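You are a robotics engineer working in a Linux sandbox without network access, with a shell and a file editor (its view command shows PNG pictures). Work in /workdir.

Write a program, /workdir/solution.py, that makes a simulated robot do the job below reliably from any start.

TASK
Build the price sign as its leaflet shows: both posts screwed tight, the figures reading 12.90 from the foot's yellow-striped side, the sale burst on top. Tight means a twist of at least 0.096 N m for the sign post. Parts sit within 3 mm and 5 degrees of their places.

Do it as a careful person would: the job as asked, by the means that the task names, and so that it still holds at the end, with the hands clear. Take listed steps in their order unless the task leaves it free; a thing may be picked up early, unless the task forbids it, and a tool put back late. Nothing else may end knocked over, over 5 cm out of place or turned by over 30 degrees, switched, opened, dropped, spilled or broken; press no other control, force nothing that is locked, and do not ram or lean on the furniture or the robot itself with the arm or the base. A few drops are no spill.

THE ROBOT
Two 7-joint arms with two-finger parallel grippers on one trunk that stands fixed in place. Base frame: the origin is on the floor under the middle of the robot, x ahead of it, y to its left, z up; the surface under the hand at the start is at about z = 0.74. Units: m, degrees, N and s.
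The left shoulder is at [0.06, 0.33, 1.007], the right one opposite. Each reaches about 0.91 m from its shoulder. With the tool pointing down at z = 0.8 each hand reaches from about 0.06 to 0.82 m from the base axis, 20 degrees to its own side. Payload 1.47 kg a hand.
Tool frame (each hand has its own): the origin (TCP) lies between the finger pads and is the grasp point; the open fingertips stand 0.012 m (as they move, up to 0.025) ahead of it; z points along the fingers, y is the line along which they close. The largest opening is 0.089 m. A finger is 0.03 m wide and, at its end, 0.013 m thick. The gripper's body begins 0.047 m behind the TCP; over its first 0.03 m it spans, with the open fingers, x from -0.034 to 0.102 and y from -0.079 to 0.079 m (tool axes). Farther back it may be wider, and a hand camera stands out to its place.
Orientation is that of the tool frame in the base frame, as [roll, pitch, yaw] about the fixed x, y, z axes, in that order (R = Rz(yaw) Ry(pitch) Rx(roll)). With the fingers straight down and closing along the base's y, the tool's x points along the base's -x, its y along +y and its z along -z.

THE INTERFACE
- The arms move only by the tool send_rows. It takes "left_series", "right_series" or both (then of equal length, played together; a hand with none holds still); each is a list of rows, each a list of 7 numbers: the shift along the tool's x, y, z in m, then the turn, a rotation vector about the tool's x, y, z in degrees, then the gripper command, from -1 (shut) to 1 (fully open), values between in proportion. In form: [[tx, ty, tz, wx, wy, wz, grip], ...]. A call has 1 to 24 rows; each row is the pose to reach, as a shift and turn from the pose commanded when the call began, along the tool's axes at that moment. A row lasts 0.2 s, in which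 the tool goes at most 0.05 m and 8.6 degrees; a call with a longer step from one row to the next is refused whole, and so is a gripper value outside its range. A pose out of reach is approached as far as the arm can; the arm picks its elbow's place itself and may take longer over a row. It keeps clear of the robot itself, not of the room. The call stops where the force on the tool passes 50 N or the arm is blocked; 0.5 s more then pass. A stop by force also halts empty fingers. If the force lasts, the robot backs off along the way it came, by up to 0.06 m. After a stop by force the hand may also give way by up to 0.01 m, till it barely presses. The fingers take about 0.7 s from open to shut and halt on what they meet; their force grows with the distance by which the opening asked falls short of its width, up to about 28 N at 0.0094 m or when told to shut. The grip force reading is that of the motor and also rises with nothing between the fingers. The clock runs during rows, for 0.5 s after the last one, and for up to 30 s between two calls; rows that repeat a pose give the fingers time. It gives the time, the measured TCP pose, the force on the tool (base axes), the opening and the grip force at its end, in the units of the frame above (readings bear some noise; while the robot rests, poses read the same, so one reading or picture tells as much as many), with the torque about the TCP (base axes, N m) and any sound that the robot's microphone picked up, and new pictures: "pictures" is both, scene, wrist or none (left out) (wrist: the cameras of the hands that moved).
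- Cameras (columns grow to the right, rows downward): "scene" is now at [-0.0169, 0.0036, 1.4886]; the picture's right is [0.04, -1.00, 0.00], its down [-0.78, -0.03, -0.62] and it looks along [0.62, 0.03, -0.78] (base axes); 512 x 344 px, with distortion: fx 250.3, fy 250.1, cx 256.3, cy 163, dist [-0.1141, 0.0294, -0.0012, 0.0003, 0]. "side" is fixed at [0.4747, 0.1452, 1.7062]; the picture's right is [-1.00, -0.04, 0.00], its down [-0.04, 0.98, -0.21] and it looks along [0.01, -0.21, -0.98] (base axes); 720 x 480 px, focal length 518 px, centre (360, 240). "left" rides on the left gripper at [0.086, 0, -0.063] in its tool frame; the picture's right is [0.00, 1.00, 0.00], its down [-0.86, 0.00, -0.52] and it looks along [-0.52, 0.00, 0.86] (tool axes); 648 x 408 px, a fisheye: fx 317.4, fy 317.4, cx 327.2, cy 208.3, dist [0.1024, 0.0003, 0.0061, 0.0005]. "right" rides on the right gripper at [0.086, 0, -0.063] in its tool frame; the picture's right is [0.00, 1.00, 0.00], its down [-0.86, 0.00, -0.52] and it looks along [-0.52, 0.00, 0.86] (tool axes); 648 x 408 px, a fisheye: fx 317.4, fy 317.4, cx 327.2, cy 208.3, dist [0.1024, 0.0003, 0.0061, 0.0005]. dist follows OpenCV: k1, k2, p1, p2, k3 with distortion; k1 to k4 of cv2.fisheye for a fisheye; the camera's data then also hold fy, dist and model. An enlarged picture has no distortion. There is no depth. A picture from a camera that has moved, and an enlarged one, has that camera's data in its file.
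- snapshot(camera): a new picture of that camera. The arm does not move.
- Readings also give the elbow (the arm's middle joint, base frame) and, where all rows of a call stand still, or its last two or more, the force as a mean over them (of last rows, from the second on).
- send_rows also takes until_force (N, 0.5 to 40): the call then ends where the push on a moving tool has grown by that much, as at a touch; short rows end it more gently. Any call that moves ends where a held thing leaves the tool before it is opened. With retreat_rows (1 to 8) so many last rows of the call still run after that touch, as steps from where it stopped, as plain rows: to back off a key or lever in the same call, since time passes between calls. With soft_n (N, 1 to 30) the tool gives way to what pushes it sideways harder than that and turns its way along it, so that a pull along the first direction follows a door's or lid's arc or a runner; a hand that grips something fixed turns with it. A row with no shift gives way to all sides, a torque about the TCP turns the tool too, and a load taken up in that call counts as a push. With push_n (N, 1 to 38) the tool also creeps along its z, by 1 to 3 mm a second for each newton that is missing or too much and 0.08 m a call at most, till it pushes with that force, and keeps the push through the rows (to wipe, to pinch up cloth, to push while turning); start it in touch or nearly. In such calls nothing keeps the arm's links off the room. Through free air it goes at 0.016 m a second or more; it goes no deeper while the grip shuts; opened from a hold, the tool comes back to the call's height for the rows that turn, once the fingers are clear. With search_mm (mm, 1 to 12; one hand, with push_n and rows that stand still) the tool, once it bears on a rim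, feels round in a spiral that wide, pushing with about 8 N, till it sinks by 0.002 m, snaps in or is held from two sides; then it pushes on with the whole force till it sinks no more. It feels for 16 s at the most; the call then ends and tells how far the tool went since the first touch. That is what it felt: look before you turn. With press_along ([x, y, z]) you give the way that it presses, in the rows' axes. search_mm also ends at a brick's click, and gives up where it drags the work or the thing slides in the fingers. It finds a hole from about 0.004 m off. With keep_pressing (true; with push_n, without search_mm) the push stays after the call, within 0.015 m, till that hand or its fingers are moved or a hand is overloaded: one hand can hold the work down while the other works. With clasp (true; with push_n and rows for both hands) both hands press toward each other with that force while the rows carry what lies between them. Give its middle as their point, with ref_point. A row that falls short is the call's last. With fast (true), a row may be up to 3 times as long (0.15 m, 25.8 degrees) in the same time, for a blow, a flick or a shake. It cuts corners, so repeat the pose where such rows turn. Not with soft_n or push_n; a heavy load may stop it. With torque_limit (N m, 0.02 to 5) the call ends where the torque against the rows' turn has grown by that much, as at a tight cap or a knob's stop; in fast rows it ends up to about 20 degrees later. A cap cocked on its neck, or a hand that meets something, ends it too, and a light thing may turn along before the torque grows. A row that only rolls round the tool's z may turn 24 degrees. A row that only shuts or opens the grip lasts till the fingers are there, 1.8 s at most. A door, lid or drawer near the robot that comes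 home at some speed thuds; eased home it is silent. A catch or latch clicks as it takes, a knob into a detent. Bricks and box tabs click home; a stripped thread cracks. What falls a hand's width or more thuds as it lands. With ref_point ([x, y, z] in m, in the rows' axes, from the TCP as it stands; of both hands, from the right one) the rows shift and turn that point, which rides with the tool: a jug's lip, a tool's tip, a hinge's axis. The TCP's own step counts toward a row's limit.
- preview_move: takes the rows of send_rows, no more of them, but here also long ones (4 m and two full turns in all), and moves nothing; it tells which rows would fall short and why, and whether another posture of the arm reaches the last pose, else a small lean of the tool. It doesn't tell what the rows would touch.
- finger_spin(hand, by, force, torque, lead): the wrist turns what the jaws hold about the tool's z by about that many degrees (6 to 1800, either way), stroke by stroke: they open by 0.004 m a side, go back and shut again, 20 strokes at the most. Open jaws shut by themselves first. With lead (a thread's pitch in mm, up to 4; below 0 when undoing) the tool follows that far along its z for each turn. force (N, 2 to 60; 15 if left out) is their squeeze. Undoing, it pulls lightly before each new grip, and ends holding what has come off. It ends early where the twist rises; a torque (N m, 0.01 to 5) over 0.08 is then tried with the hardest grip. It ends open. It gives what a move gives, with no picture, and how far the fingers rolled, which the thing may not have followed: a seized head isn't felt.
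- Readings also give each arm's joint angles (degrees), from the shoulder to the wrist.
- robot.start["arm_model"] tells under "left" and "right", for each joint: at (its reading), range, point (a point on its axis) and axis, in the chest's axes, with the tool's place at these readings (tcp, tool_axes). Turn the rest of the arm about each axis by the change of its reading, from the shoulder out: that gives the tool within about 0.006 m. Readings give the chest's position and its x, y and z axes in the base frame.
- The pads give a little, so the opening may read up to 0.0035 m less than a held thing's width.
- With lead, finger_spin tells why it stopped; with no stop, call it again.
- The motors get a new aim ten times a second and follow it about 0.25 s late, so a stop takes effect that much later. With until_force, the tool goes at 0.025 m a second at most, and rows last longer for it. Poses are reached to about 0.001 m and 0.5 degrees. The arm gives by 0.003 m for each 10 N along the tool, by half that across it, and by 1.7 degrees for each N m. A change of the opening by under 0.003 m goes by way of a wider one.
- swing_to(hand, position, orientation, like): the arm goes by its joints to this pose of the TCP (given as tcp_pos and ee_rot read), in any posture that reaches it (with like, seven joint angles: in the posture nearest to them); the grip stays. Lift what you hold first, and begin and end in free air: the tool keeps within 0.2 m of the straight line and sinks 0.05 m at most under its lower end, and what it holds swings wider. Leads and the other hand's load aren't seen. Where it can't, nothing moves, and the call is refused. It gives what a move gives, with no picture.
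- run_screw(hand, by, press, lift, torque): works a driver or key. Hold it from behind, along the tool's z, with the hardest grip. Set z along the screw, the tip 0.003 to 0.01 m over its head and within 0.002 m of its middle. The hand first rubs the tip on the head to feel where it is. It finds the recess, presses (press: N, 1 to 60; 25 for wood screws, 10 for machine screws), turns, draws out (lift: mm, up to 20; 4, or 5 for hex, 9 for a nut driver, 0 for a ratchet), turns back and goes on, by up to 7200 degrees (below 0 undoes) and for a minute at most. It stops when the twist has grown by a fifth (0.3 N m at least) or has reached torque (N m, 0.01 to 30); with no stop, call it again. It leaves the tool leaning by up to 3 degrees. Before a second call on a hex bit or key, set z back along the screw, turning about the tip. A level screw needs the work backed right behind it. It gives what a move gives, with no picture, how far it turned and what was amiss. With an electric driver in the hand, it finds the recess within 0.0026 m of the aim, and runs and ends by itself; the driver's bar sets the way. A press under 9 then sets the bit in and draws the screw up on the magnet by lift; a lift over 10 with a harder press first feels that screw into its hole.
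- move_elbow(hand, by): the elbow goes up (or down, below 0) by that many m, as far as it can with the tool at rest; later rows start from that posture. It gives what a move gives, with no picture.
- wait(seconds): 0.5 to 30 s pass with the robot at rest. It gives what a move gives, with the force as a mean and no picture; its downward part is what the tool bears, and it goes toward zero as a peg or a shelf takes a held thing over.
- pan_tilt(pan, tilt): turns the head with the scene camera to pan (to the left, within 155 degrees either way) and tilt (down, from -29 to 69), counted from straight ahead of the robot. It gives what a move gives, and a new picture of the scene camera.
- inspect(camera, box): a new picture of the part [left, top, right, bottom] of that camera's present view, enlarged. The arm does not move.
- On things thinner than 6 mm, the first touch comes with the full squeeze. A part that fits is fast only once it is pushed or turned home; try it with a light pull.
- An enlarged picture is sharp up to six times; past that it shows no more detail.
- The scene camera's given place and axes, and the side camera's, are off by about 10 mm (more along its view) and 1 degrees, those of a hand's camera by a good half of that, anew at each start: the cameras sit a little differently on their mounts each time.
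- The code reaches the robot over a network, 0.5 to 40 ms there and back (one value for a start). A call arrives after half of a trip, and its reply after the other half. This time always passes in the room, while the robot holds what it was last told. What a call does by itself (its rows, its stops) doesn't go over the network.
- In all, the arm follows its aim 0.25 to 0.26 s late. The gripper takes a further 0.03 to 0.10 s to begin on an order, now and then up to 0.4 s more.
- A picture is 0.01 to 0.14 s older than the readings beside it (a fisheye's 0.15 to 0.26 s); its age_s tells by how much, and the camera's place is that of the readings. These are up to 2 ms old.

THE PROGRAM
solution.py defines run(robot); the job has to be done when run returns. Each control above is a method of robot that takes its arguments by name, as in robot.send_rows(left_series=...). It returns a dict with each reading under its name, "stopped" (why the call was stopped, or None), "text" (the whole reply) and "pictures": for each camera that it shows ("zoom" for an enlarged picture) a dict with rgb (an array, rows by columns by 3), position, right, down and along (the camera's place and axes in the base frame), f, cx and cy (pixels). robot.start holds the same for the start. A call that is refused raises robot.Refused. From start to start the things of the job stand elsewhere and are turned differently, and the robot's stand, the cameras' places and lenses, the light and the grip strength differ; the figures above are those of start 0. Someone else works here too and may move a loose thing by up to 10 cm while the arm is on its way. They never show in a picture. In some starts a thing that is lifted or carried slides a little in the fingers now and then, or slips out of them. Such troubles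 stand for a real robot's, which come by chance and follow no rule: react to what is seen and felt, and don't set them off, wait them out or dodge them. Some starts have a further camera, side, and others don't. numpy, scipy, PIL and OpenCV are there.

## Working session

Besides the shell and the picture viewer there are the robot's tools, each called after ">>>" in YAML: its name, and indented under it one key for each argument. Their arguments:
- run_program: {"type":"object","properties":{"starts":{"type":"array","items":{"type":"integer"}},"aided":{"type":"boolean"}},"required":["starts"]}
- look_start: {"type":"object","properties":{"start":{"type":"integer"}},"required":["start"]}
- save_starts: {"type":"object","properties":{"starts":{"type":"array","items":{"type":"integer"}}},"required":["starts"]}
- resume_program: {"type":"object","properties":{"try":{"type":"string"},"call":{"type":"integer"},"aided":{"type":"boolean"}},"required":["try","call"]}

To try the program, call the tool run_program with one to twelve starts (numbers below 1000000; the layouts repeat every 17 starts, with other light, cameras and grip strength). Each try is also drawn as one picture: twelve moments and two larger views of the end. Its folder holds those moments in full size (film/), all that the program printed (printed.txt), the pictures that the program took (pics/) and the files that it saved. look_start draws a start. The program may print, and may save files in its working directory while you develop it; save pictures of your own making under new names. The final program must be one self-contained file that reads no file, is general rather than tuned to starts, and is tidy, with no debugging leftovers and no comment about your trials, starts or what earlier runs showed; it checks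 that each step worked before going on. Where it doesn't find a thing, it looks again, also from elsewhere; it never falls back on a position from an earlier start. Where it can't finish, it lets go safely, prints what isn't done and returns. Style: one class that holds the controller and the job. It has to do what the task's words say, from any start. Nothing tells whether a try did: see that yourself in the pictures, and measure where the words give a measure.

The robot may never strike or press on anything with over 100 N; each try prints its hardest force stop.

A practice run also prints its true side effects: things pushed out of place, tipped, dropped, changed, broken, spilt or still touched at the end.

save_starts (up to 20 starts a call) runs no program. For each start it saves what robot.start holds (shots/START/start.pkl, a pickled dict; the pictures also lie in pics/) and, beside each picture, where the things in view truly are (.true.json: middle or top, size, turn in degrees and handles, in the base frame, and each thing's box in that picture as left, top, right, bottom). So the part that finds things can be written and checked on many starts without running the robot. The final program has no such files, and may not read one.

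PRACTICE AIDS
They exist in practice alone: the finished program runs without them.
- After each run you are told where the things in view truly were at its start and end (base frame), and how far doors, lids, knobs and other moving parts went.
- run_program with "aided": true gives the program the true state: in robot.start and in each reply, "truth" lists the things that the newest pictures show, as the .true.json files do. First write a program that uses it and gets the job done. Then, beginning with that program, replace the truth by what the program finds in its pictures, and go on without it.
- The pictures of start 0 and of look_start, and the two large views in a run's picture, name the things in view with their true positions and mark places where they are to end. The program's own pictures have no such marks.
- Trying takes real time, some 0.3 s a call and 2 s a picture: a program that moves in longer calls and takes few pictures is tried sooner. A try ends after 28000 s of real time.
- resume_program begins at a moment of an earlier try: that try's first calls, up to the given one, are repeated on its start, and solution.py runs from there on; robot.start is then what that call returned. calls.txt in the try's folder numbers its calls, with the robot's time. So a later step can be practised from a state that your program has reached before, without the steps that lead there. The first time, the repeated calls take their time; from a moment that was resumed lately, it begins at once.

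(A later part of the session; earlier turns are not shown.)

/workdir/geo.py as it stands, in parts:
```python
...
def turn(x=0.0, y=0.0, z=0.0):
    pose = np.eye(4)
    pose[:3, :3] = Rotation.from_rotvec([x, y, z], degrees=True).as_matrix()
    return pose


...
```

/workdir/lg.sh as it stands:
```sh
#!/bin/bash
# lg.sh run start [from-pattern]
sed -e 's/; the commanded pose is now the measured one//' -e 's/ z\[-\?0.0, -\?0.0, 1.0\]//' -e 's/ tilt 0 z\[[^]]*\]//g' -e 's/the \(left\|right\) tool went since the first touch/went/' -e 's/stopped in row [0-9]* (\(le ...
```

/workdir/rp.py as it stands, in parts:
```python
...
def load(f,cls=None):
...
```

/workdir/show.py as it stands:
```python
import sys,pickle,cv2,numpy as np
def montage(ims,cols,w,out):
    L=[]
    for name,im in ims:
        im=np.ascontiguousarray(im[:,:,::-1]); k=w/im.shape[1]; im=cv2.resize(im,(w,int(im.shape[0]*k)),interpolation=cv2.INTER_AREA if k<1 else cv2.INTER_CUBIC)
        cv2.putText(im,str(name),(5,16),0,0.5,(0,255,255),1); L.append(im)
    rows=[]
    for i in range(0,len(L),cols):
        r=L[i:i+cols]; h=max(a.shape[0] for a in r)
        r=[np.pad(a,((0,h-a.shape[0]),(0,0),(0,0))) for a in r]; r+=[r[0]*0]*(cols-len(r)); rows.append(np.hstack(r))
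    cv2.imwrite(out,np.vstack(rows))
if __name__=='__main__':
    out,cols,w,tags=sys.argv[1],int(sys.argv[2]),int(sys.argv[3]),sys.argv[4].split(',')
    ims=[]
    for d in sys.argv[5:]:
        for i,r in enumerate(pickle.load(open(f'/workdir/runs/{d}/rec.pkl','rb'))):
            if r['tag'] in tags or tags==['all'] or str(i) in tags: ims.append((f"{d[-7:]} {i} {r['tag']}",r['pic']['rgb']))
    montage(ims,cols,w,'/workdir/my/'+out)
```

>>> run_program:
  starts: [73,74,75,76,77,78,79,80,81,82,83,84]
  aided: true

```text
start 73: the program ran to its end; ended at 814 s after 487 calls; force stops 0; side effects: none; picture: runs/029_start73/film.png
truly, at the start (base frame, m): sign foot middle [0.633, 0.057, 0.754], turned 105.0 degrees; figure rail middle [0.537, -0.015, 0.759], turned 136.0 degrees; figure one tile middle [0.483, -0.078, 0.776], turned -45.0 degrees; figure two tile middle [0.625, -0.22, 0.776], turned -45.0 degrees; figure nine tile middle [0.436, -0.03, 0.776], turned -45.0 degrees; figure zero tile middle [0.53, -0.125, 0.776], turned -45.0 degrees; sale burst middle [0.784, -0.099, 0.812], turned -45.0 degrees; sign post middle [0.472, 0.139, 0.789], turned -45.0 degrees; sign post middle [0.528, 0.196, 0.789], turned -45.0 degrees; figure seven tile middle [0.578, -0.172, 0.776], turned -45.0 degrees; figure five tile middle [0.388, 0.017, 0.776], turned -45.0 degrees
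truly, at the end (base frame, m): sign foot middle [0.633, 0.057, 0.754], turned 105.0 degrees; figure rail middle [0.632, 0.057, 0.847], turned -75.0 degrees; figure one tile middle [0.653, -0.018, 0.87], turned 105.0 degrees; figure two tile middle [0.642, 0.025, 0.87], turned 105.0 degrees; figure nine tile middle [0.625, 0.09, 0.87], turned 105.0 degrees; figure zero tile middle [0.613, 0.133, 0.87], turned 105.0 degrees; sale burst middle [0.632, 0.057, 0.907], turned -75.0 degrees; sign post middle [0.617, 0.115, 0.799], turned -157.0 degrees; sign post middle [0.648, -0.001, 0.799], turned -105.0 degrees
truly, parts that move: pink tray left inner wall turns from 90 (shut) to 0 (open) degrees: 0 at the start, 0 to 0 on the way, 0 at the end; pink tray left wall top turns from 90 (shut) to 0 (open) degrees: 0 at the start, 0 to 0 on the way, 0 at the end; pink tray left front ear turns from 90 (shut) to 0 (open) degrees: 0 at the start, 0 to 0 on the way, 0 at the end; pink tray left outer wall turns from 90 (shut) to 0 (open) degrees: 0 at the start, 0 to 0 on the way, 0 at the end; pink tray left back ear turns from 90 (shut) to 0 (open) degrees: 0 at the start, 0 to 0 on the way, 0 at the end
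The sign is built.

start 74: the program ran to its end; ended at 834 s after 505 calls; force stops 0; side effects: none; picture: runs/029_start74/film.png
truly, at the start (base frame, m): sign foot middle [0.641, 0.114, 0.754], turned 104.0 degrees; figure rail middle [0.393, 0.205, 0.759], turned 51.0 degrees; figure one tile middle [0.518, 0.028, 0.776], turned -45.0 degrees; figure two tile middle [0.661, -0.114, 0.776], turned -45.0 degrees; figure nine tile middle [0.471, 0.076, 0.776], turned -45.0 degrees; figure zero tile middle [0.566, -0.019, 0.776], turned -45.0 degrees; sale burst middle [0.82, 0.007, 0.812], turned -45.0 degrees; sign post middle [0.507, 0.245, 0.789], turned -45.0 degrees; sign post middle [0.564, 0.302, 0.789], turned -45.0 degrees; figure seven tile middle [0.613, -0.066, 0.776], turned -45.0 degrees; figure five tile middle [0.424, 0.123, 0.776], turned -45.0 degrees
truly, at the end (base frame, m): sign foot middle [0.641, 0.114, 0.754], turned 104.0 degrees; figure rail middle [0.64, 0.115, 0.847], turned 104.0 degrees; figure one tile middle [0.66, 0.039, 0.87], turned 104.0 degrees; figure two tile middle [0.649, 0.082, 0.87], turned 104.0 degrees; figure nine tile middle [0.632, 0.148, 0.87], turned 104.0 degrees; figure zero tile middle [0.621, 0.191, 0.87], turned 104.0 degrees; sale burst middle [0.639, 0.114, 0.907], turned -76.0 degrees; sign post middle [0.626, 0.172, 0.799], turned -156.0 degrees; sign post middle [0.656, 0.056, 0.799], turned -69.0 degrees; figure five tile middle [0.424, 0.123, 0.776], turned -45.0 degrees
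truly, parts that move: pink tray left inner wall turns from 90 (shut) to 0 (open) degrees: 0 at the start, 0 to 0 on the way, 0 at the end; pink tray left wall top turns from 90 (shut) to 0 (open) degrees: 0 at the start, 0 to 0 on the way, 0 at the end; pink tray left front ear turns from 90 (shut) to 0 (open) degrees: 0 at the start, 0 to 0 on the way, 0 at the end; pink tray left outer wall turns from 90 (shut) to 0 (open) degrees: 0 at the start, 0 to 0 on the way, 0 at the end; pink tray left back ear turns from 90 (shut) to 0 (open) degrees: 0 at the start, 0 to 0 on the way, 0 at the end
The sign is built.

start 75: the program ran to its end; ended at 886 s after 533 calls; force stops 0; side effects: none; picture: runs/029_start75/film.png
truly, at the start (base frame, m): sign foot middle [0.676, 0.051, 0.754], turned -60.0 degrees; figure rail middle [0.551, -0.017, 0.759], turned -57.0 degrees; figure one tile middle [0.483, -0.078, 0.776], turned -45.0 degrees; figure two tile middle [0.625, -0.22, 0.776], turned -45.0 degrees; figure nine tile middle [0.436, -0.03, 0.776], turned -45.0 degrees; figure zero tile middle [0.53, -0.125, 0.776], turned -45.0 degrees; sale burst middle [0.784, -0.099, 0.812], turned -45.0 degrees; sign post middle [0.472, 0.139, 0.789], turned -45.0 degrees; sign post middle [0.528, 0.196, 0.789], turned -45.0 degrees; figure five tile middle [0.388, 0.017, 0.776], turned -45.0 degrees; figure seven tile middle [0.578, -0.172, 0.776], turned -45.0 degrees; price sign leaflet middle [0.824, 0.184, 0.873], turned -42.0 degrees
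truly, at the end (base frame, m): sign foot middle [0.648, 0.093, 0.754], turned -59.0 degrees; figure rail middle [0.648, 0.094, 0.847], turned -59.0 degrees; figure one tile middle [0.607, 0.16, 0.87], turned -59.0 degrees; figure two tile middle [0.63, 0.122, 0.87], turned -59.0 degrees; figure nine tile middle [0.665, 0.064, 0.87], turned -59.0 degrees; figure zero tile middle [0.687, 0.026, 0.87], turned -59.0 degrees; sale burst middle [0.647, 0.093, 0.907], turned -58.0 degrees; sign post middle [0.679, 0.042, 0.799], turned -111.0 degrees; sign post middle [0.617, 0.145, 0.799], turned -113.0 degrees
truly, parts that move: pink tray left inner wall turns from 90 (shut) to 0 (open) degrees: 0 at the start, 0 to 0 on the way, 0 at the end; pink tray left wall top turns from 90 (shut) to 0 (open) degrees: 0 at the start, 0 to 0 on the way, 0 at the end; pink tray left front ear turns from 90 (shut) to 0 (open) degrees: 0 at the start, 0 to 0 on the way, 0 at the end; pink tray left outer wall turns from 90 (shut) to 0 (open) degrees: 0 at the start, 0 to 0 on the way, 0 at the end; pink tray left back ear turns from 90 (shut) to 0 (open) degrees: 0 at the start, 0 to 0 on the way, 0 at the end
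The sign is built.

start 76: the program ran to its end; ended at 987 s after 617 calls; force stops 0; side effects: none; picture: runs/029_start76/film.png
truly, at the start (base frame, m): sign foot middle [0.654, 0.106, 0.754], turned -41.0 degrees; figure rail middle [0.767, -0.195, 0.759], turned -134.0 degrees; figure one tile middle [0.518, -0.042, 0.776], turned -45.0 degrees; figure two tile middle [0.661, -0.184, 0.776], turned -45.0 degrees; figure nine tile middle [0.471, 0.005, 0.776], turned -45.0 degrees; figure zero tile middle [0.566, -0.09, 0.776], turned -45.0 degrees; sale burst middle [0.82, -0.064, 0.812], turned -45.0 degrees; sign post middle [0.507, 0.175, 0.789], turned -45.0 degrees; sign post middle [0.564, 0.231, 0.789], turned -45.0 degrees; figure five tile middle [0.424, 0.052, 0.776], turned -45.0 degrees; figure seven tile middle [0.613, -0.137, 0.776], turned -45.0 degrees
truly, at the end (base frame, m): sign foot middle [0.654, 0.106, 0.754], turned -41.0 degrees; figure rail middle [0.654, 0.107, 0.847], turned -41.0 degrees; figure one tile middle [0.594, 0.157, 0.87], turned -40.0 degrees; figure two tile middle [0.628, 0.129, 0.87], turned -41.0 degrees; figure nine tile middle [0.68, 0.084, 0.87], turned -41.0 degrees; figure zero tile middle [0.713, 0.056, 0.87], turned -41.0 degrees; sale burst middle [0.653, 0.106, 0.907], turned -40.0 degrees; sign post middle [0.699, 0.067, 0.799], turned 117.0 degrees; sign post middle [0.609, 0.145, 0.799], turned -93.0 degrees
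truly, parts that move: pink tray left inner wall turns from 90 (shut) to 0 (open) degrees: 0 at the start, 0 to 0 on the way, 0 at the end; pink tray left wall top turns from 90 (shut) to 0 (open) degrees: 0 at the start, 0 to 0 on the way, 0 at the end; pink tray left outer wall turns from 90 (shut) to 0 (open) degrees: 0 at the start, 0 to 0 on the way, 0 at the end; pink tray left front ear turns from 90 (shut) to 0 (open) degrees: 0 at the start, 0 to 0 on the way, 0 at the end; pink tray left back ear turns from 90 (shut) to 0 (open) degrees: 0 at the start, 0 to 0 on the way, 0 at the end; pink tray front wall turns from 90 (shut) to 0 (open) degrees: 0 at the start, 0 to 0 on the way, 0 at the end
The sign is built.

start 77: the program ran to its end; ended at 1663 s after 1133 calls; force stops 0; side effects: none; picture: runs/029_start77/film.png
truly, at the start (base frame, m): sign foot middle [0.52, 0.064, 0.754], turned 54.0 degrees; figure rail middle [0.708, -0.154, 0.759], turned -41.0 degrees; figure one tile middle [0.483, -0.078, 0.776], turned -45.0 degrees; figure two tile middle [0.625, -0.22, 0.776], turned -45.0 degrees; figure nine tile middle [0.436, -0.03, 0.776], turned -45.0 degrees; figure zero tile middle [0.53, -0.125, 0.776], turned -45.0 degrees; sale burst middle [0.784, -0.099, 0.812], turned -45.0 degrees; sign post middle [0.472, 0.139, 0.789], turned -45.0 degrees; sign post middle [0.528, 0.196, 0.789], turned -45.0 degrees; figure seven tile middle [0.578, -0.172, 0.776], turned -45.0 degrees; figure five tile middle [0.388, 0.017, 0.776], turned -45.0 degrees; price sign leaflet middle [0.753, 0.186, 0.873], turned -52.0 degrees; pink tray left inner wall middle [0.835, -0.316, 0.741], turned to 0.0 degrees (shut 90.0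, open 0.0); pink tray left front ear middle [0.812, -0.411, 0.741], turned to 0.0 degrees (shut 90.0, open 0.0); pink tray left wall top middle [0.853, -0.334, 0.741], turned to 0.0 degrees (shut 90.0, open 0.0); pink tray left outer wall middle [0.872, -0.353, 0.741], turned to 0.0 degrees (shut 90.0, open 0.0)
truly, at the end (base frame, m): sign foot middle [0.52, 0.064, 0.754], turned 54.0 degrees; figure rail middle [0.52, 0.064, 0.847], turned 54.0 degrees; figure one tile middle [0.475, 0.001, 0.87], turned 54.0 degrees; figure two tile middle [0.501, 0.037, 0.87], turned 54.0 degrees; figure nine tile middle [0.541, 0.091, 0.87], turned 54.0 degrees; figure zero tile middle [0.567, 0.127, 0.87], turned 54.0 degrees; sale burst middle [0.52, 0.064, 0.907], turned 54.0 degrees; sign post middle [0.556, 0.112, 0.799], turned 2.0 degrees; sign post middle [0.485, 0.015, 0.799], turned 30.0 degrees
truly, parts that move: pink tray left inner wall turns from 90 (shut) to 0 (open) degrees: 0 at the start, 0 to 0 on the way, 0 at the end; pink tray left front ear turns from 90 (shut) to 0 (open) degrees: 0 at the start, 0 to 0 on the way, 0 at the end; pink tray left wall top turns from 90 (shut) to 0 (open) degrees: 0 at the start, 0 to 0 on the way, 0 at the end; pink tray left outer wall turns from 90 (shut) to 0 (open) degrees: 0 at the start, 0 to 0 on the way, 0 at the end; pink tray left back ear turns from 90 (shut) to 0 (open) degrees: 0 at the start, 0 to 0 on the way, 0 at the end; pink tray front wall turns from 90 (shut) to 0 (open) degrees: 0 at the start, 0 to 0 on the way, 0 at the end
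The sign is built.

start 78: the program ran to its end; ended at 958 s after 557 calls; force stops 0; side effects: none; picture: runs/029_start78/film.png
truly, at the start (base frame, m): sign foot middle [0.646, 0.058, 0.754], turned -39.0 degrees; figure rail middle [0.615, -0.12, 0.759], turned -65.0 degrees; figure one tile middle [0.448, -0.113, 0.776], turned -45.0 degrees; figure two tile middle [0.59, -0.255, 0.776], turned -45.0 degrees; figure nine tile middle [0.4, -0.066, 0.776], turned -45.0 degrees; figure zero tile middle [0.495, -0.16, 0.776], turned -45.0 degrees; sale burst middle [0.749, -0.135, 0.812], turned -45.0 degrees; sign post middle [0.436, 0.104, 0.789], turned -45.0 degrees; sign post middle [0.493, 0.161, 0.789], turned -45.0 degrees; figure seven tile middle [0.542, -0.208, 0.776], turned -45.0 degrees; figure five tile middle [0.353, -0.018, 0.776], turned -45.0 degrees
truly, at the end (base frame, m): sign foot middle [0.614, 0.057, 0.754], turned -27.0 degrees; figure rail middle [0.614, 0.058, 0.847], turned -26.0 degrees; figure one tile middle [0.544, 0.092, 0.87], turned -26.0 degrees; figure two tile middle [0.584, 0.072, 0.87], turned -26.0 degrees; figure nine tile middle [0.644, 0.042, 0.87], turned -26.0 degrees; figure zero tile middle [0.684, 0.023, 0.87], turned -27.0 degrees; sale burst middle [0.613, 0.056, 0.907], turned -27.0 degrees; sign post middle [0.668, 0.03, 0.799], turned -79.0 degrees; sign post middle [0.56, 0.084, 0.799], turned -79.0 degrees; figure seven tile middle [0.542, -0.208, 0.776], turned -45.0 degrees
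truly, parts that move: pink tray left inner wall turns from 90 (shut) to 0 (open) degrees: 0 at the start, 0 to 0 on the way, 0 at the end; pink tray left wall top turns from 90 (shut) to 0 (open) degrees: 0 at the start, 0 to 0 on the way, 0 at the end; pink tray left front ear turns from 90 (shut) to 0 (open) degrees: 0 at the start, 0 to 0 on the way, 0 at the end; pink tray left outer wall turns from 90 (shut) to 0 (open) degrees: 0 at the start, 0 to 0 on the way, 0 at the end; pink tray left back ear turns from 90 (shut) to 0 (open) degrees: 0 at the start, 0 to 0 on the way, 0 at the end
The sign is built.

start 79: the program ran to its end; ended at 1010 s after 608 calls; force stops 0; side effects: none; picture: runs/029_start79/film.png
truly, at the start (base frame, m): sign foot middle [0.689, 0.127, 0.754], turned 142.0 degrees; figure rail middle [0.645, 0.013, 0.759], turned 125.0 degrees; figure one tile middle [0.518, -0.042, 0.776], turned -45.0 degrees; figure two tile middle [0.661, -0.184, 0.776], turned -45.0 degrees; figure nine tile middle [0.471, 0.005, 0.776], turned -45.0 degrees; figure zero tile middle [0.566, -0.09, 0.776], turned -45.0 degrees; sale burst middle [0.82, -0.064, 0.812], turned -45.0 degrees; sign post middle [0.507, 0.175, 0.789], turned -45.0 degrees; sign post middle [0.564, 0.231, 0.789], turned -45.0 degrees; figure seven tile middle [0.613, -0.137, 0.776], turned -45.0 degrees; figure five tile middle [0.424, 0.052, 0.776], turned -45.0 degrees
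truly, at the end (base frame, m): sign foot middle [0.641, 0.105, 0.754], turned 111.0 degrees; figure rail middle [0.641, 0.105, 0.847], turned -69.0 degrees; figure one tile middle [0.669, 0.032, 0.87], turned 111.0 degrees; figure two tile middle [0.653, 0.073, 0.87], turned 111.0 degrees; figure nine tile middle [0.629, 0.137, 0.87], turned 111.0 degrees; figure zero tile middle [0.613, 0.178, 0.87], turned 111.0 degrees; sale burst middle [0.639, 0.105, 0.907], turned -69.0 degrees; sign post middle [0.62, 0.161, 0.799], turned -151.0 degrees; sign post middle [0.663, 0.049, 0.799], turned -154.0 degrees
truly, parts that move: pink tray left inner wall turns from 90 (shut) to 0 (open) degrees: 0 at the start, 0 to 0 on the way, 0 at the end; pink tray left wall top turns from 90 (shut) to 0 (open) degrees: 0 at the start, 0 to 0 on the way, 0 at the end; pink tray left front ear turns from 90 (shut) to 0 (open) degrees: 0 at the start, 0 to 0 on the way, 0 at the end; pink tray left outer wall turns from 90 (shut) to 0 (open) degrees: 0 at the start, 0 to 0 on the way, 0 at the end; pink tray left back ear turns from 90 (shut) to 0 (open) degrees: 0 at the start, 0 to 0 on the way, 0 at the end
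The sign is built.

start 80: the program ran to its end; ended at 886 s after 529 calls; force stops 0; side effects: none; picture: runs/029_start80/film.png
truly, at the start (base frame, m): sign foot middle [0.628, 0.076, 0.754], turned 165.0 degrees; figure rail middle [0.76, -0.141, 0.759], turned -73.0 degrees; figure one tile middle [0.518, -0.042, 0.776], turned -45.0 degrees; figure two tile middle [0.661, -0.184, 0.776], turned -45.0 degrees; figure nine tile middle [0.471, 0.005, 0.776], turned -45.0 degrees; figure zero tile middle [0.566, -0.09, 0.776], turned -45.0 degrees; sale burst middle [0.82, -0.064, 0.812], turned -45.0 degrees; sign post middle [0.507, 0.175, 0.789], turned -45.0 degrees; sign post middle [0.564, 0.231, 0.789], turned -45.0 degrees; figure seven tile middle [0.613, -0.137, 0.776], turned -45.0 degrees; figure five tile middle [0.424, 0.052, 0.776], turned -45.0 degrees
truly, at the end (base frame, m): sign foot middle [0.627, 0.077, 0.754], turned 165.0 degrees; figure rail middle [0.627, 0.077, 0.847], turned 165.0 degrees; figure one tile middle [0.703, 0.057, 0.87], turned 165.0 degrees; figure two tile middle [0.66, 0.068, 0.87], turned 165.0 degrees; figure nine tile middle [0.594, 0.086, 0.87], turned 165.0 degrees; figure zero tile middle [0.551, 0.096, 0.87], turned 165.0 degrees; sale burst middle [0.627, 0.076, 0.907], turned -15.0 degrees; sign post middle [0.569, 0.092, 0.799], turned 114.0 degrees; sign post middle [0.685, 0.062, 0.799], turned 116.0 degrees
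truly, parts that move: pink tray left inner wall turns from 90 (shut) to 0 (open) degrees: 0 at the start, 0 to 0 on the way, 0 at the end; pink tray left wall top turns from 90 (shut) to 0 (open) degrees: 0 at the start, 0 to 0 on the way, 0 at the end; pink tray left front ear turns from 90 (shut) to 0 (open) degrees: 0 at the start, 0 to 0 on the way, 0 at the end; pink tray left outer wall turns from 90 (shut) to 0 (open) degrees: 0 at the start, 0 to 0 on the way, 0 at the end; pink tray left back ear turns from 90 (shut) to 0 (open) degrees: 0 at the start, 0 to 0 on the way, 0 at the end
The sign is built.

start 81: the program ran to its end; ended at 989 s after 624 calls; force stops 0; side effects: none; picture: runs/029_start81/film.png
truly, at the start (base frame, m): sign foot middle [0.575, 0.06, 0.754], turned -50.0 degrees; figure rail middle [0.586, -0.132, 0.759], turned 144.0 degrees; figure one tile middle [0.412, -0.078, 0.776], turned -45.0 degrees; figure two tile middle [0.554, -0.22, 0.776], turned -45.0 degrees; figure nine tile middle [0.365, -0.03, 0.776], turned -45.0 degrees; figure zero tile middle [0.46, -0.125, 0.776], turned -45.0 degrees; sale burst middle [0.714, -0.099, 0.812], turned -45.0 degrees; sign post middle [0.401, 0.139, 0.789], turned -45.0 degrees; sign post middle [0.457, 0.196, 0.789], turned -45.0 degrees; figure seven tile middle [0.507, -0.172, 0.776], turned -45.0 degrees; figure five tile middle [0.318, 0.017, 0.776], turned -45.0 degrees; price sign leaflet middle [0.709, 0.204, 0.873], turned -36.0 degrees
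truly, at the end (base frame, m): sign foot middle [0.574, 0.059, 0.754], turned -49.0 degrees; figure rail middle [0.575, 0.059, 0.847], turned -49.0 degrees; figure one tile middle [0.523, 0.117, 0.87], turned -49.0 degrees; figure two tile middle [0.552, 0.084, 0.87], turned -49.0 degrees; figure nine tile middle [0.597, 0.033, 0.87], turned -49.0 degrees; figure zero tile middle [0.626, 0.0, 0.87], turned -49.0 degrees; sale burst middle [0.575, 0.059, 0.907], turned -49.0 degrees; sign post middle [0.613, 0.014, 0.799], turned -101.0 degrees; sign post middle [0.535, 0.105, 0.799], turned 48.0 degrees; figure seven tile middle [0.507, -0.172, 0.776], turned -45.0 degrees
truly, parts that move: pink tray left inner wall turns from 90 (shut) to 0 (open) degrees: 0 at the start, 0 to 0 on the way, 0 at the end; pink tray left wall top turns from 90 (shut) to 0 (open) degrees: 0 at the start, 0 to 0 on the way, 0 at the end; pink tray left front ear turns from 90 (shut) to 0 (open) degrees: 0 at the start, 0 to 0 on the way, 0 at the end; pink tray left outer wall turns from 90 (shut) to 0 (open) degrees: 0 at the start, 0 to 0 on the way, 0 at the end; pink tray left back ear turns from 90 (shut) to 0 (open) degrees: 0 at the start, 0 to 0 on the way, 0 at the end; pink tray front wall turns from 90 (shut) to 0 (open) degrees: 0 at the start, 0 to 0 on the way, 0 at the end
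The sign is built.

start 82: the program ran to its end; ended at 950 s after 579 calls; force stops 0; side effects: none; picture: runs/029_start82/film.png
truly, at the start (base frame, m): sign foot middle [0.662, 0.082, 0.754], turned -18.0 degrees; figure rail middle [0.644, -0.07, 0.759], turned 138.0 degrees; figure one tile middle [0.518, -0.042, 0.776], turned -45.0 degrees; figure two tile middle [0.661, -0.184, 0.776], turned -45.0 degrees; figure nine tile middle [0.471, 0.005, 0.776], turned -45.0 degrees; figure zero tile middle [0.566, -0.09, 0.776], turned -45.0 degrees; sale burst middle [0.82, -0.064, 0.812], turned -45.0 degrees; sign post middle [0.507, 0.175, 0.789], turned -45.0 degrees; sign post middle [0.564, 0.231, 0.789], turned -45.0 degrees; figure seven tile middle [0.613, -0.137, 0.776], turned -45.0 degrees; figure five tile middle [0.424, 0.052, 0.776], turned -45.0 degrees
truly, at the end (base frame, m): sign foot middle [0.624, 0.08, 0.754], turned -11.0 degrees; figure rail middle [0.624, 0.081, 0.847], turned 169.0 degrees; figure one tile middle [0.547, 0.095, 0.87], turned -11.0 degrees; figure two tile middle [0.591, 0.086, 0.87], turned -11.0 degrees; figure nine tile middle [0.657, 0.073, 0.87], turned -11.0 degrees; figure zero tile middle [0.701, 0.066, 0.87], turned -11.0 degrees; sale burst middle [0.624, 0.079, 0.907], turned -10.0 degrees; sign post middle [0.683, 0.069, 0.799], turned -76.0 degrees; sign post middle [0.565, 0.091, 0.799], turned 132.0 degrees
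truly, parts that move: pink tray left inner wall turns from 90 (shut) to 0 (open) degrees: 0 at the start, 0 to 0 on the way, 0 at the end; pink tray left wall top turns from 90 (shut) to 0 (open) degrees: 0 at the start, 0 to 0 on the way, 0 at the end; pink tray left front ear turns from 90 (shut) to 0 (open) degrees: 0 at the start, 0 to 0 on the way, 0 at the end; pink tray left outer wall turns from 90 (shut) to 0 (open) degrees: 0 at the start, 0 to 0 on the way, 0 at the end; pink tray left back ear turns from 90 (shut) to 0 (open) degrees: 0 at the start, 0 to 0 on the way, 0 at the end
The sign is built.

start 83: the program ran to its end; ended at 831 s after 514 calls; force stops 0; side effects: none; picture: runs/029_start83/film.png
truly, at the start (base frame, m): sign foot middle [0.616, 0.147, 0.754], turned 77.0 degrees; figure rail middle [0.697, -0.101, 0.759], turned 123.0 degrees; figure one tile middle [0.483, -0.007, 0.776], turned -45.0 degrees; figure two tile middle [0.625, -0.149, 0.776], turned -45.0 degrees; figure nine tile middle [0.436, 0.04, 0.776], turned -45.0 degrees; figure zero tile middle [0.53, -0.054, 0.776], turned -45.0 degrees; sale burst middle [0.784, -0.029, 0.812], turned -45.0 degrees; sign post middle [0.472, 0.21, 0.789], turned -45.0 degrees; sign post middle [0.528, 0.267, 0.789], turned -45.0 degrees; figure seven tile middle [0.578, -0.102, 0.776], turned -45.0 degrees; figure five tile middle [0.388, 0.088, 0.776], turned -45.0 degrees
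truly, at the end (base frame, m): sign foot middle [0.616, 0.147, 0.754], turned 76.0 degrees; figure rail middle [0.616, 0.147, 0.847], turned 77.0 degrees; figure one tile middle [0.598, 0.07, 0.87], turned 77.0 degrees; figure two tile middle [0.608, 0.114, 0.87], turned 77.0 degrees; figure nine tile middle [0.624, 0.18, 0.87], turned 77.0 degrees; figure zero tile middle [0.634, 0.223, 0.87], turned 77.0 degrees; sale burst middle [0.615, 0.147, 0.907], turned 77.0 degrees; sign post middle [0.63, 0.206, 0.799], turned 23.0 degrees; sign post middle [0.602, 0.089, 0.799], turned 172.0 degrees; figure five tile middle [0.388, 0.088, 0.776], turned -45.0 degrees
truly, parts that move: pink tray left inner wall turns from 90 (shut) to 0 (open) degrees: 0 at the start, 0 to 0 on the way, 0 at the end; pink tray left wall top turns from 90 (shut) to 0 (open) degrees: 0 at the start, 0 to 0 on the way, 0 at the end; pink tray left front ear turns from 90 (shut) to 0 (open) degrees: 0 at the start, 0 to 0 on the way, 0 at the end; pink tray left outer wall turns from 90 (shut) to 0 (open) degrees: 0 at the start, 0 to 0 on the way, 0 at the end; pink tray left back ear turns from 90 (shut) to 0 (open) degrees: 0 at the start, 0 to 0 on the way, 0 at the end; pink tray front wall turns from 90 (shut) to 0 (open) degrees: 0 at the start, 0 to 0 on the way, 0 at the end
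The sign is built.

start 84: the program ran to its end; ended at 995 s after 589 calls; force stops 0; side effects: none; picture: runs/029_start84/film.png
truly, at the start (base frame, m): sign foot middle [0.712, 0.024, 0.754], turned -35.0 degrees; figure rail middle [0.632, -0.061, 0.759], turned -53.0 degrees; figure one tile middle [0.518, -0.113, 0.776], turned -45.0 degrees; figure two tile middle [0.66, -0.255, 0.776], turned -45.0 degrees; figure nine tile middle [0.471, -0.066, 0.776], turned -45.0 degrees; figure zero tile middle [0.566, -0.16, 0.776], turned -45.0 degrees; sale burst middle [0.82, -0.135, 0.812], turned -45.0 degrees; sign post middle [0.507, 0.104, 0.789], turned -45.0 degrees; sign post middle [0.564, 0.161, 0.789], turned -45.0 degrees; figure seven tile middle [0.613, -0.208, 0.776], turned -45.0 degrees; figure five tile middle [0.424, -0.018, 0.776], turned -45.0 degrees
truly, at the end (base frame, m): sign foot middle [0.615, -0.007, 0.754], turned -1.0 degrees; figure rail middle [0.615, -0.007, 0.847], turned -1.0 degrees; figure one tile middle [0.537, -0.006, 0.87], turned -1.0 degrees; figure two tile middle [0.582, -0.007, 0.87], turned -1.0 degrees; figure nine tile middle [0.65, -0.008, 0.87], turned -1.0 degrees; figure zero tile middle [0.693, -0.009, 0.87], turned -1.0 degrees; sale burst middle [0.615, -0.007, 0.907], turned -2.0 degrees; sign post middle [0.675, -0.008, 0.799], turned 97.0 degrees; sign post middle [0.555, -0.006, 0.799], turned -50.0 degrees
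truly, parts that move: pink tray left inner wall turns from 90 (shut) to 0 (open) degrees: 0 at the start, 0 to 0 on the way, 0 at the end; pink tray left wall top turns from 90 (shut) to 0 (open) degrees: 0 at the start, 0 to 0 on the way, 0 at the end; pink tray left front ear turns from 90 (shut) to 0 (open) degrees: 0 at the start, 0 to 0 on the way, 0 at the end; pink tray left outer wall turns from 90 (shut) to 0 (open) degrees: 0 at the start, 0 to 0 on the way, 0 at the end; pink tray left back ear turns from 90 (shut) to 0 (open) degrees: 0 at the start, 0 to 0 on the way, 0 at the end
The sign is built.
```

```bash
cd /workdir; ls runs/029_start77 | head; for d in runs/029_*; do echo "== $d $(grep -c route $d/log.txt)"; grep -h "MISHAP\|UNREACHED\|route None\|REFUSED\|leant\|force on the tool\|SLIDE\|<<<<<" $d/log.txt | grep -v " spot \|gauge" | cut -c1-170 | head -14; done; cat > t7.py <<'E'
from rp import *
import sys
for d in sorted(glob.glob('runs/02[89]_*')):
    fs=sorted(glob.glob(d+'/snap/*'))[-8:]
    tr={}
    for f in fs:
        for x in pickle.load(open(f,'rb'))['state']['fresh']: tr[x['name']]=x
    ft=tr['sign foot']; R=turn(z=ft['yaw'])[:3,:3]; out=[]
    for n,x0 in (('figure rail',0),('figure one tile',-.0787),('figure two tile',-.034),('figure nine tile',.034),('figure zero tile',.0787),('sale burst',0)):
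        x=tr[n]; e=((np.array(x['centre'])-ft['centre'])@R-(x0,0,0))*1000
        out.append('%4.1f %4.1f t%d y%4.1f'%(e[0],e[1],x['tilt'],(x['yaw']-ft['yaw']+90)%180-90))
    print(d[5:],' | '.join(out))
print(tr['sale burst'])
E
python t7.py
```

```text
calls.txt
film
film.png
log.txt
pics
printed.txt
snap
solution.py
== runs/029_start73 92
== runs/029_start74 88
== runs/029_start75 94
== runs/029_start76 104
478 c264 [34] MISHAP the rail slipped out of the fingers
== runs/029_start77 208
169 c145 [27] MISHAP the post slipped out of the fingers
753 c484 [43] MISHAP the tile slipped out of the fingers
857 c568 [57] SLIDE tile0 ('right', array([  75. , -129.9,   -0. ]), 'lean 35') from [541.8  67.8 758.3]
866 c571 [57]   route None
866 c571 [57]   UNREACHED right [562.6  50.4 820.9] yaw -40.0 z[-0.57, 0.0, -0.82] [ 34.7 -63.4 -20.1 139.1 -18.4 102.2 -98.8] [ 37.1  55.1 -20.   63.6  47.1  85.6  49.4]
866 c571 [57] MISHAP the right hand did not get there
943 c621 [65] SLIDE tile0 ('right', array([  75. , -129.9,   -0. ]), 'lean 50') from [541.5  67.6 758.3]
995 c646 [69] exam 56 tile0 l False 3 share 0.00 [644.3 -59.1 758.3] yaw 96.7 z[-0.0, -1.0, 0.0] | err [  69.5 -119.3   -0.7] -4.3 tilt 90 z[0.757, 0.762] <<<<<
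1028 c682 [76] SLIDE tile0 ('right', array([  60. , -103.9,   -0. ]), 'lean 35') from [546.6  58.2 758.3]
1076 c707 [82] SLIDE tile0 ('right', array([ 95.5, -95.5,  -0. ]), 'lean 50') from [553.   48.4 758.3]
1122 c732 [86] exam 59 tile0 r False 3 share 0.00 [675.6 -40.2 758.3] yaw 104.2 z[-0.0, -1.0, 0.0] | err [ 93.5 -94.1  -0.7] -0.8 tilt 90 z[0.757, 0.762] <<<<<
1150 c764 [90] exam 60 tile0 r False 3 share 0.00 [635.8 361.5 758. ] yaw 37.5 z[-1.0, 0.0, 0.0] | err [103.  331.5  -1. ] -67.5 tilt 90 z[0.757, 0.762] <<<<<
1168 c774 [91] exam 61 tile0 r False 3 share 0.00 [624. 359. 756.] yaw 37.5 z[0.0, 0.0, 1.0] | err [244.7 205.5  25. ] -67.5 tilt 90 z[0.757, 0.762] <<<<<
1182 c784 [92] exam 62 tile0 r False 3 share 0.00 [675.6 -40.2 758.3] yaw 104.2 z[-0.0, -1.0, 0.0] | err [ 93.5 -94.1  -0.7] -0.8 tilt 90 z[0.757, 0.762] <<<<<
== runs/029_start78 102
== runs/029_start79 103
== runs/029_start80 96
== runs/029_start81 113
402 c222 [29] MISHAP the rail slipped out of the fingers
525 c308 [52] conf 20 rail LOW share 0.15 moved 0.0 0.0 | err [ 67.5 -11.7   0.5] 0.4 tilt 0 z[0.74, 0.779] <<<<<
525 c308 [52] MISHAP the rail is not where it was
912 c574 [66]   route None
912 c574 [66]   UNREACHED right [518.4  12.1 848.5] yaw -140.0 z[-0.45, 0.0, -0.89] [  55.5   19.5  -15.8   87.2   -2.8   65.  -138.1] [ 59.2  18.3 -20.  127.   32.1  10.
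== runs/029_start82 101
455 c241 [33] MISHAP the fingers missed the rail
== runs/029_start83 92
== runs/029_start84 99
028_start58 -0.8  0.6 t0 y 0.0 |  0.2 -0.1 t0 y 0.0 | -0.4 -0.9 t4 y 0.0 |  0.1 -1.3 t4 y 0.0 | -1.0  0.7 t0 y 0.0 | -0.8  0.6 t0 y 0.0
028_start62 -0.9  0.4 t0 y 0.0 | -0.4  0.4 t0 y 0.0 | -0.2  0.3 t0 y 0.0 | -0.8  0.1 t0 y 0.0 | -1.4  0.3 t0 y 0.0 | -1.3 -0.6 t2 y 0.0
028_start63 -1.2  0.7 t0 y 0.0 | -0.1 -0.8 t0 y 0.0 | -0.5  0.5 t0 y 1.0 | -1.0  1.1 t0 y 0.0 | -1.8  0.2 t3 y 0.0 | -1.2  0.7 t0 y 1.0
028_start64  0.0  0.0 t0 y 0.0 |  0.7  0.2 t0 y-1.0 | -0.7 -0.3 t0 y 0.0 |  0.1 -0.5 t0 y 0.0 | -0.7 -0.2 t0 y-1.0 | -0.7 -0.8 t2 y 0.0
028_start65  0.0  0.0 t0 y 1.0 |  0.4 -0.9 t0 y 1.0 |  0.5 -0.4 t0 y 1.0 | -0.5  0.4 t0 y 1.0 | -0.3 -0.0 t4 y 1.0 |  0.6  2.2 t2 y 1.0
028_start66  0.0  0.0 t0 y 0.0 |  1.2 -1.1 t0 y 1.0 |  0.5 -1.0 t0 y 1.0 |  1.1 -1.7 t3 y 0.0 |  0.4 -1.6 t3 y 0.0 |  0.8  1.2 t2 y 0.0
028_start67  0.0  0.0 t0 y 0.0 |  1.7 -1.0 t0 y 0.0 |  1.0 -1.0 t0 y 0.0 |  0.0  0.0 t0 y 1.0 |  0.3  0.0 t0 y 1.0 |  0.0 -1.0 t0 y 1.0
028_start68  1.0  0.2 t0 y 1.0 |  2.0 -1.3 t0 y 1.0 |  1.2 -0.4 t0 y 1.0 |  0.7  0.8 t0 y 1.0 |  0.2  0.8 t0 y 1.0 |  1.2 -0.7 t2 y 1.0
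028_start69  0.0  0.0 t0 y 0.0 |  1.1  0.5 t0 y 0.0 | -0.2 -0.2 t0 y 0.0 |  0.2  0.2 t0 y 0.0 | -0.1 -0.4 t0 y 0.0 |  0.0  0.0 t0 y 0.0
028_start70 -0.6  0.8 t0 y 1.0 |  0.5 -0.3 t0 y 1.0 | -0.8  0.1 t0 y 1.0 | -1.2  0.8 t0 y 1.0 | -1.2 -0.3 t4 y 1.0 | -0.6  0.8 t0 y 1.0
028_start71  0.9 -0.4 t0 y 0.0 |  1.8 -0.3 t0 y 0.0 |  0.5 -0.3 t0 y 0.0 |  0.4 -0.1 t0 y 0.0 |  0.5  0.3 t0 y 0.0 |  0.5 -1.3 t2 y 0.0
028_start72  1.0 -0.2 t0 y 1.0 |  1.6 -1.0 t0 y 1.0 |  1.5 -0.9 t0 y 1.0 |  0.5  0.6 t0 y 1.0 |  0.2 -0.3 t3 y 1.0 |  1.0 -0.2 t0 y 1.0
029_start73  0.3  1.0 t0 y 0.0 |  1.1  0.1 t0 y 0.0 |  0.8 -0.4 t0 y 0.0 | -0.1 -0.8 t4 y 0.0 | -0.1 -0.4 t4 y 0.0 |  0.3  1.0 t0 y 0.0
029_start74  1.2  0.7 t0 y 0.0 |  1.3 -0.3 t0 y 0.0 |  1.0 -0.0 t0 y 0.0 |  1.2  0.5 t0 y 0.0 |  0.9  0.8 t0 y 0.0 |  0.5  1.9 t2 y 0.0
029_start75 -0.9  0.5 t0 y 0.0 |  0.2 -0.6 t0 y 0.0 | -0.1 -0.5 t0 y 0.0 | -0.4 -0.4 t0 y 0.0 | -1.2 -1.1 t4 y 0.0 | -0.5 -0.9 t1 y 1.0
029_start76 -0.7  0.8 t0 y 0.0 | -0.0 -0.9 t0 y 1.0 | -0.7  0.3 t0 y 0.0 |  0.1  0.5 t0 y 0.0 | -1.4  1.0 t0 y 0.0 | -0.8 -0.7 t1 y 1.0
029_start77  0.0  0.0 t0 y 0.0 |  1.3 -0.6 t0 y 0.0 |  1.0 -0.5 t0 y 0.0 |  0.2 -1.1 t0 y 0.0 | -0.1 -1.0 t0 y 0.0 |  0.0  0.0 t0 y 0.0
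029_start78 -0.5  0.9 t0 y 1.0 |  0.4 -0.6 t0 y 1.0 |  0.5 -0.3 t0 y 1.0 | -0.5  0.3 t0 y 1.0 | -0.9  1.5 t0 y 0.0 | -0.4 -1.3 t2 y 0.0
029_start79  0.0  0.0 t0 y 0.0 |  0.5  0.0 t0 y 0.0 | -0.2  0.3 t0 y 0.0 |  0.2 -0.3 t0 y 0.0 | -0.5 -0.0 t0 y 0.0 |  0.7  1.9 t2 y 0.0
029_start80  0.0  0.0 t0 y 0.0 |  0.1 -0.4 t0 y 0.0 | -0.2  0.2 t0 y 0.0 |  0.2 -0.2 t0 y 0.0 | -0.4  1.3 t0 y 0.0 | -0.3  1.0 t1 y 0.0
029_start81  0.7  0.8 t0 y 0.0 |  1.5 -0.4 t0 y 0.0 |  0.7 -0.2 t0 y 0.0 |  0.7  0.3 t0 y 0.0 | -0.1  0.5 t0 y 0.0 |  0.7  0.8 t0 y 0.0
029_start82 -0.2  1.0 t0 y 0.0 |  0.3  0.0 t0 y 0.0 |  0.5 -0.4 t0 y 0.0 | -0.3 -0.6 t4 y 0.0 | -0.4  0.9 t0 y 0.0 |  0.2 -1.0 t2 y 1.0
029_start83  0.0  0.0 t0 y 1.0 | -0.4 -1.2 t0 y 1.0 |  0.0 -0.2 t0 y 1.0 | -0.0  0.2 t0 y 1.0 | -0.6  0.9 t0 y 1.0 | -0.2  1.0 t0 y 1.0
029_start84  0.0  0.0 t0 y 0.0 |  0.7 -0.4 t0 y 0.0 |  1.0 -0.6 t0 y 0.0 |  1.0 -0.4 t0 y 0.0 | -0.7 -0.6 t0 y 0.0 |  0.0  0.0 t0 y-1.0
{'name': 'sale burst', 'centre': [0.615, -0.007, 0.907], 'size': [0.112, 0.004, 0.129], 'yaw': -2.0, 'tilt': 0, 'foot_top_z': [0.842, 0.971]}
```

```bash
cd /workdir && ./lg.sh 29 77 170 | grep -v "route (" | sed -n '/tile slipped/,$p' | head -75; ./lg.sh 29 82 170 | grep -v "route (" | grep -B5 -A6 "missed"
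```

```text
753 c484 [43] MISHAP the tile slipped out of the fingers
762 c510 [46] likely tile0 [(0.63, [519, 65, 784]), (0.6, [553, 69, 742])]
789 c524 [48] exam 43 tile0 l True 3 share 0.71 [569.7 70. 758.3] yaw 96.5 z[-0.0, -1.0, 0.0] | err [-0.1 -0.2 -0.7] -0.5 tilt 90 z[0.757, 0.762]
798 c531 [49] exam 44 foot l True 2 share 0.98 [520.7 63.3 740. ] yaw 53.8 | err [-0.2 -1. 0.5] -0.2
807 c537 [49] exam 45 rail l True 2 share 0.95 [520.3 63. 827. ] yaw 53.6 | err [ 0.1 -0.2 -0.5] -0.4
807 c537 [49] PLACED rail
815 c543 [50] exam 46 tile1 l True 2 share 0.84 [474.9 0. 842. ] yaw 53.6 z[-0.0, -0.01, 1.0] | err [-0.1 0.4 0. ] -0.4
815 c543 [50] PLACED tile1
822 c549 [50] exam 47 tile2 l True 2 share 0.85 [500.2 35.5 842. ] yaw 53.6 z[-0.0, -0.01, 1.0] | err [-0.3 -0.2 -0. ] -0.4
822 c549 [50] PLACED tile2
830 c555 [51] exam 48 tile9 l True 2 share 0.83 [540.8 90.4 842. ] yaw 53.6 z[-0.0, -0.01, 1.0] | err [ 0.2 0.6 -0. ] -0.4
830 c555 [51] PLACED tile9
857 c568 [54] exam 49 tile0 l True 3 share 0.70 [569.6 71. 758.3] yaw 96.7 z[-0.0, -1.0, 0.0] | err [-0.2 0.8 -0.7] -0.3 tilt 90 z[0.757, 0.762]
857 c568 [57] SLIDE tile0 ('right', array([ 75. , -129.9, -0. ]), 'lean 35') from [541.8 67.8 758.3]
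866 c571 [57] route None
866 c571 [57] UNREACHED right [562.6 50.4 820.9] yaw -40.0 z[-0.57, 0.0, -0.82] [ 34.7 -63.4 -20.1 139.1 -18.4 102.2 -98.8] [ 37.1 55.1 -20. 63.6 47.1 85.6 49.4]
866 c571 [57] MISHAP the right hand did not get there
880 c581 [57] exam 50 foot r True 2 share 0.97 [520.8 63.4 740. ] yaw 53.7 | err [ 0. -1. 0.5] -0.3
886 c587 [58] exam 51 rail r True 2 share 0.94 [520.4 63.2 827. ] yaw 53.6 | err [ 0.4 -0.2 -0.5] -0.4
886 c587 [58] PLACED rail
896 c593 [58] exam 52 tile1 r True 2 share 0.67 [474.4 -0.2 842. ] yaw 53.6 z[-0.0, -0.01, 1.0] | err [-0.5 0.5 0. ] -0.4
896 c593 [58] PLACED tile1
901 c599 [59] exam 53 tile2 r True 2 share 0.85 [500.2 35.6 842. ] yaw 53.6 | err [-0.2 -0.3 -0. ] -0.4
901 c599 [59] PLACED tile2
911 c605 [59] exam 54 tile9 r True 2 share 0.83 [540.7 90.3 842. ] yaw 53.6 z[-0.0, -0.01, 1.0] | err [0. 0.5 0. ] -0.4
911 c605 [59] PLACED tile9
943 c621 [62] exam 55 tile0 l True 3 share 0.63 [569.3 70.8 758.3] yaw 96.7 z[-0.0, -1.0, 0.0] | err [-0.5 0.6 -0.7] -0.3 tilt 90 z[0.757, 0.762]
943 c621 [65] SLIDE tile0 ('right', array([ 75. , -129.9, -0. ]), 'lean 50') from [541.5 67.6 758.3]
967 c631 [66] touch 10.0 above aim
995 c646 [69] exam 56 tile0 l False 3 share 0.00 [644.3 -59.1 758.3] yaw 96.7 z[-0.0, -1.0, 0.0] | err [ 69.5 -119.3 -0.7] -4.3 tilt 90 z[0.757, 0.762] <<<<<
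1000 c669 [72] likely tile0 [(0.54, [529, 63, 768]), (0.54, [658, 379, 758])]
1028 c682 [73] exam 57 tile0 l True 3 share 0.72 [574.1 63.4 758.3] yaw 100.8 z[-0.0, -1.0, 0.0] | err [-0.4 1.2 -0.7] -0.2 tilt 90 z[0.757, 0.762]
1028 c682 [76] SLIDE tile0 ('right', array([ 60. , -103.9, -0. ]), 'lean 35') from [546.6 58.2 758.3]
1052 c692 [76] touch 10.2 above aim
1076 c707 [80] exam 58 tile0 l True 3 share 0.83 [580.2 55.3 758.3] yaw 104.2 z[-0.0, -1.0, 0.0] | err [ 0. 0.4 -0.7] 0.2 tilt 90 z[0.757, 0.762]
1076 c707 [82] SLIDE tile0 ('right', array([ 95.5, -95.5, -0. ]), 'lean 50') from [553. 48.4 758.3]
1100 c717 [83] touch 10.8 above aim
1122 c732 [86] exam 59 tile0 r False 3 share 0.00 [675.6 -40.2 758.3] yaw 104.2 z[-0.0, -1.0, 0.0] | err [ 93.5 -94.1 -0.7] -0.8 tilt 90 z[0.757, 0.762] <<<<<
1128 c755 [89] likely tile0 [(0.54, [658, 379, 758]), (0.43, [624, 359, 784])]
1150 c764 [90] exam 60 tile0 r False 3 share 0.00 [635.8 361.5 758. ] yaw 37.5 z[-1.0, 0.0, 0.0] | err [103. 331.5 -1. ] -67.5 tilt 90 z[0.757, 0.762] <<<<<
1168 c774 [91] exam 61 tile0 r False 3 share 0.00 [624. 359. 756.] yaw 37.5 | err [244.7 205.5 25. ] -67.5 tilt 90 z[0.757, 0.762] <<<<<
1182 c784 [92] exam 62 tile0 r False 3 share 0.00 [675.6 -40.2 758.3] yaw 104.2 z[-0.0, -1.0, 0.0] | err [ 93.5 -94.1 -0.7] -0.8 tilt 90 z[0.757, 0.762] <<<<<
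1191 c790 [93] likely tile0 [(0.81, [556, 49, 758])]
1207 c801 [95] exam 63 tile0 r True 3 share 0.67 [582.5 53. 758.3] yaw 104.5 z[-0.0, -1.0, -0.0] | err [ 0.4 -1. -0.7] -0.5 tilt 90 z[0.757, 0.762]
1207 c801 [96] TAKE tile0 right cost 32.8 rest [619.8 -20.2 742.2] yaw 135.0 z[0.0, -1.0, 0.0] side lean 90
1234 c816 [97] gauge 64 tile0 True share 0.92 [ 1. 1.1 -0. ] [-0. 0. -3.5] | err [-0. 0.4 -1.1] -0.1 tilt 90 z[0.785, 0.79]
1243 c823 [97] touch 24.6 above aim
1243 c823 [97] lower tile0 True off [ 1.1 0.4 -0.4]
1260 c834 [99] exam 65 tile0 l True 2 share 0.73 [619.3 -19.5 742.3] yaw 135.2 z[-0.0, -1.0, -0.0] | err [-0.5 -0.4 0.3] 0.2 tilt 90 z[0.74, 0.745]
1260 c834 [100] TAKE tile0 left cost 15.1 rest [ 530.6 -124.8 748. ] yaw -45.0 side lean 40
1280 c847 [100] ! send_rows [': the held thing left the tool']
1282 c847 [100] MISHAP the tile slipped out of the fingers
1293 c873 [104] likely tile0 [(0.54, [658, 379, 758]), (0.44, [624, 359, 784])]
1306 c883 [105] exam 66 tile0 l False 3 share 0.00 [635.8 361.5 758. ] yaw 37.5 z[-1.0, 0.0, 0.0] | err [ 61. 394.5 16. ] -85.5 tilt 90 z[0.74, 0.745] <<<<<
1327 c895 [106] exam 67 tile0 l False 3 share 0.00 [624. 359. 756.] yaw 37.5 | err [249.7 281.1 42. ] -85.5 tilt 90 z[0.74, 0.745] <<<<<
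1344 c906 [108] exam 68 tile0 l True 3 share 0.79 [620.4 -0.7 742.3] yaw 123.3 z[-0.0, -1.0, 0.0] | err [-0. -0.1 0.3] 0.3 tilt 90 z[0.74, 0.745]
1355 c914 [108] exam 69 foot l True 2 share 0.99 [520.8 63.7 740. ] yaw 53.8 | err [ 0.2 -0.9 0.5] -0.2
1364 c920 [108] exam 70 rail l True 2 share 0.95 [520.2 63.4 827. ] yaw 53.8 | err [-0.4 -0.5 -0.5] -0.2
1364 c920 [108] PLACED rail
1372 c926 [109] exam 71 tile1 l True 2 share 0.85 [474.4 0.6 842. ] yaw 53.8 | err [ 0.2 1. -0. ] -0.2
1372 c926 [109] PLACED tile1
1379 c932 [109] exam 72 tile2 l True 2 share 0.85 [500.4 35.7 842. ] yaw 53.8 z[-0.0, -0.01, 1.0] | err [ 0. -0.3 -0. ] -0.2
1379 c932 [109] PLACED tile2
1387 c938 [110] exam 73 tile9 l True 2 share 0.75 [540. 91.6 842. ] yaw 53.8 | err [0.4 0.3 0. ] -0.2
1387 c938 [110] PLACED tile9
1396 c944 [112] exam 74 tile0 l True 2 share 0.81 [620.5 -0.2 742.3] yaw 123.3 z[-0.0, -1.0, 0.0] | err [0.1 0.4 0.3] 0.3 tilt 90 z[0.74, 0.745]
1396 c944 [113] TAKE tile0 left cost 28.2 rest [619.8 -20.2 742.2] yaw 135.0 z[0.0, -1.0, 0.0] side lean 90
1414 c959 [113] gauge 75 tile0 True share 0.95 [ 0. -0.5 0. ] [0. 0. 1.3] | err [0.1 0.1 0.6] -0.3 tilt 90 z[0.785, 0.789]
1419 c962 [113] touch 25.7 above aim
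1419 c962 [113] lower tile0 True off [-0. -0.7 -0.1]
1431 c972 [115] exam 76 tile0 l True 2 share 0.84 [620.6 -20.4 742.3] yaw 134.8 z[-0.0, -1.0, 0.0] | err [-0.3 -0.1 0.3] -0.2 tilt 90 z[0.74, 0.745]
1431 c972 [117] TAKE tile0 left cost 15.1 rest [ 530.6 -124.8 748. ] yaw -45.0 side lean 40
1460 c988 [117] gauge 77 tile0 True share 0.62 [0. 1.7 1.4] [ 2.4 -0. 0. ] | err [ 0.5 -0.1 0.6] 0.1
1469 c994 [117] touch 25.9 above aim
1469 c994 [117] lower tile0 True off [0.3 0.3 0.9]
431 c223 [32] exam 13 post l True 2 share 0.93 [683. 69.3 757. ] yaw -10.7 | err [-0.1 0.3 -0.5] 0.0
431 c223 [32] PLACED post
441 c229 [32] exam 14 rail l True 2 share 0.93 [644.3 -70.2 740. ] yaw -41.6 | err [0.4 0. 0.5] 0.4
441 c229 [33] TAKE rail left cost 0.2 final firm lean 12
446 c233 [33] conf 15 rail None share 0.95 moved 0.4 0.0 | err [-0. 0.2 0.5] 0.5
455 c241 [33] MISHAP the fingers missed the rail
471 c253 [33] exam 16 foot l True 2 share 0.97 [623.6 79.9 740. ] yaw -10.5 | err [-0.4 -0.2 0.5] 0.5
488 c264 [36] exam 17 rail r True 3 share 0.96 [722.8 -97.8 740. ] yaw -43.1 | err [0.4 0.7 0.5] -0.1
488 c264 [36] TAKE rail right cost 1.0 final firm lean 24
494 c268 [37] conf 18 rail None share 0.96 moved 0.5 0.0 | err [-0.1 0.6 0.5] -0.1
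512 c281 [37] conf 19 foot None share 0.97 moved 0.2 0.1 | err [-0.6 -0.2 0.5] 0.4
512 c282 [37] gauge 20 rail True share 0.85 [ 0.3 0. -1. ] [-0. -0.4 0. ] | err [-0.8 -0.4 -0.1] -0.5
```

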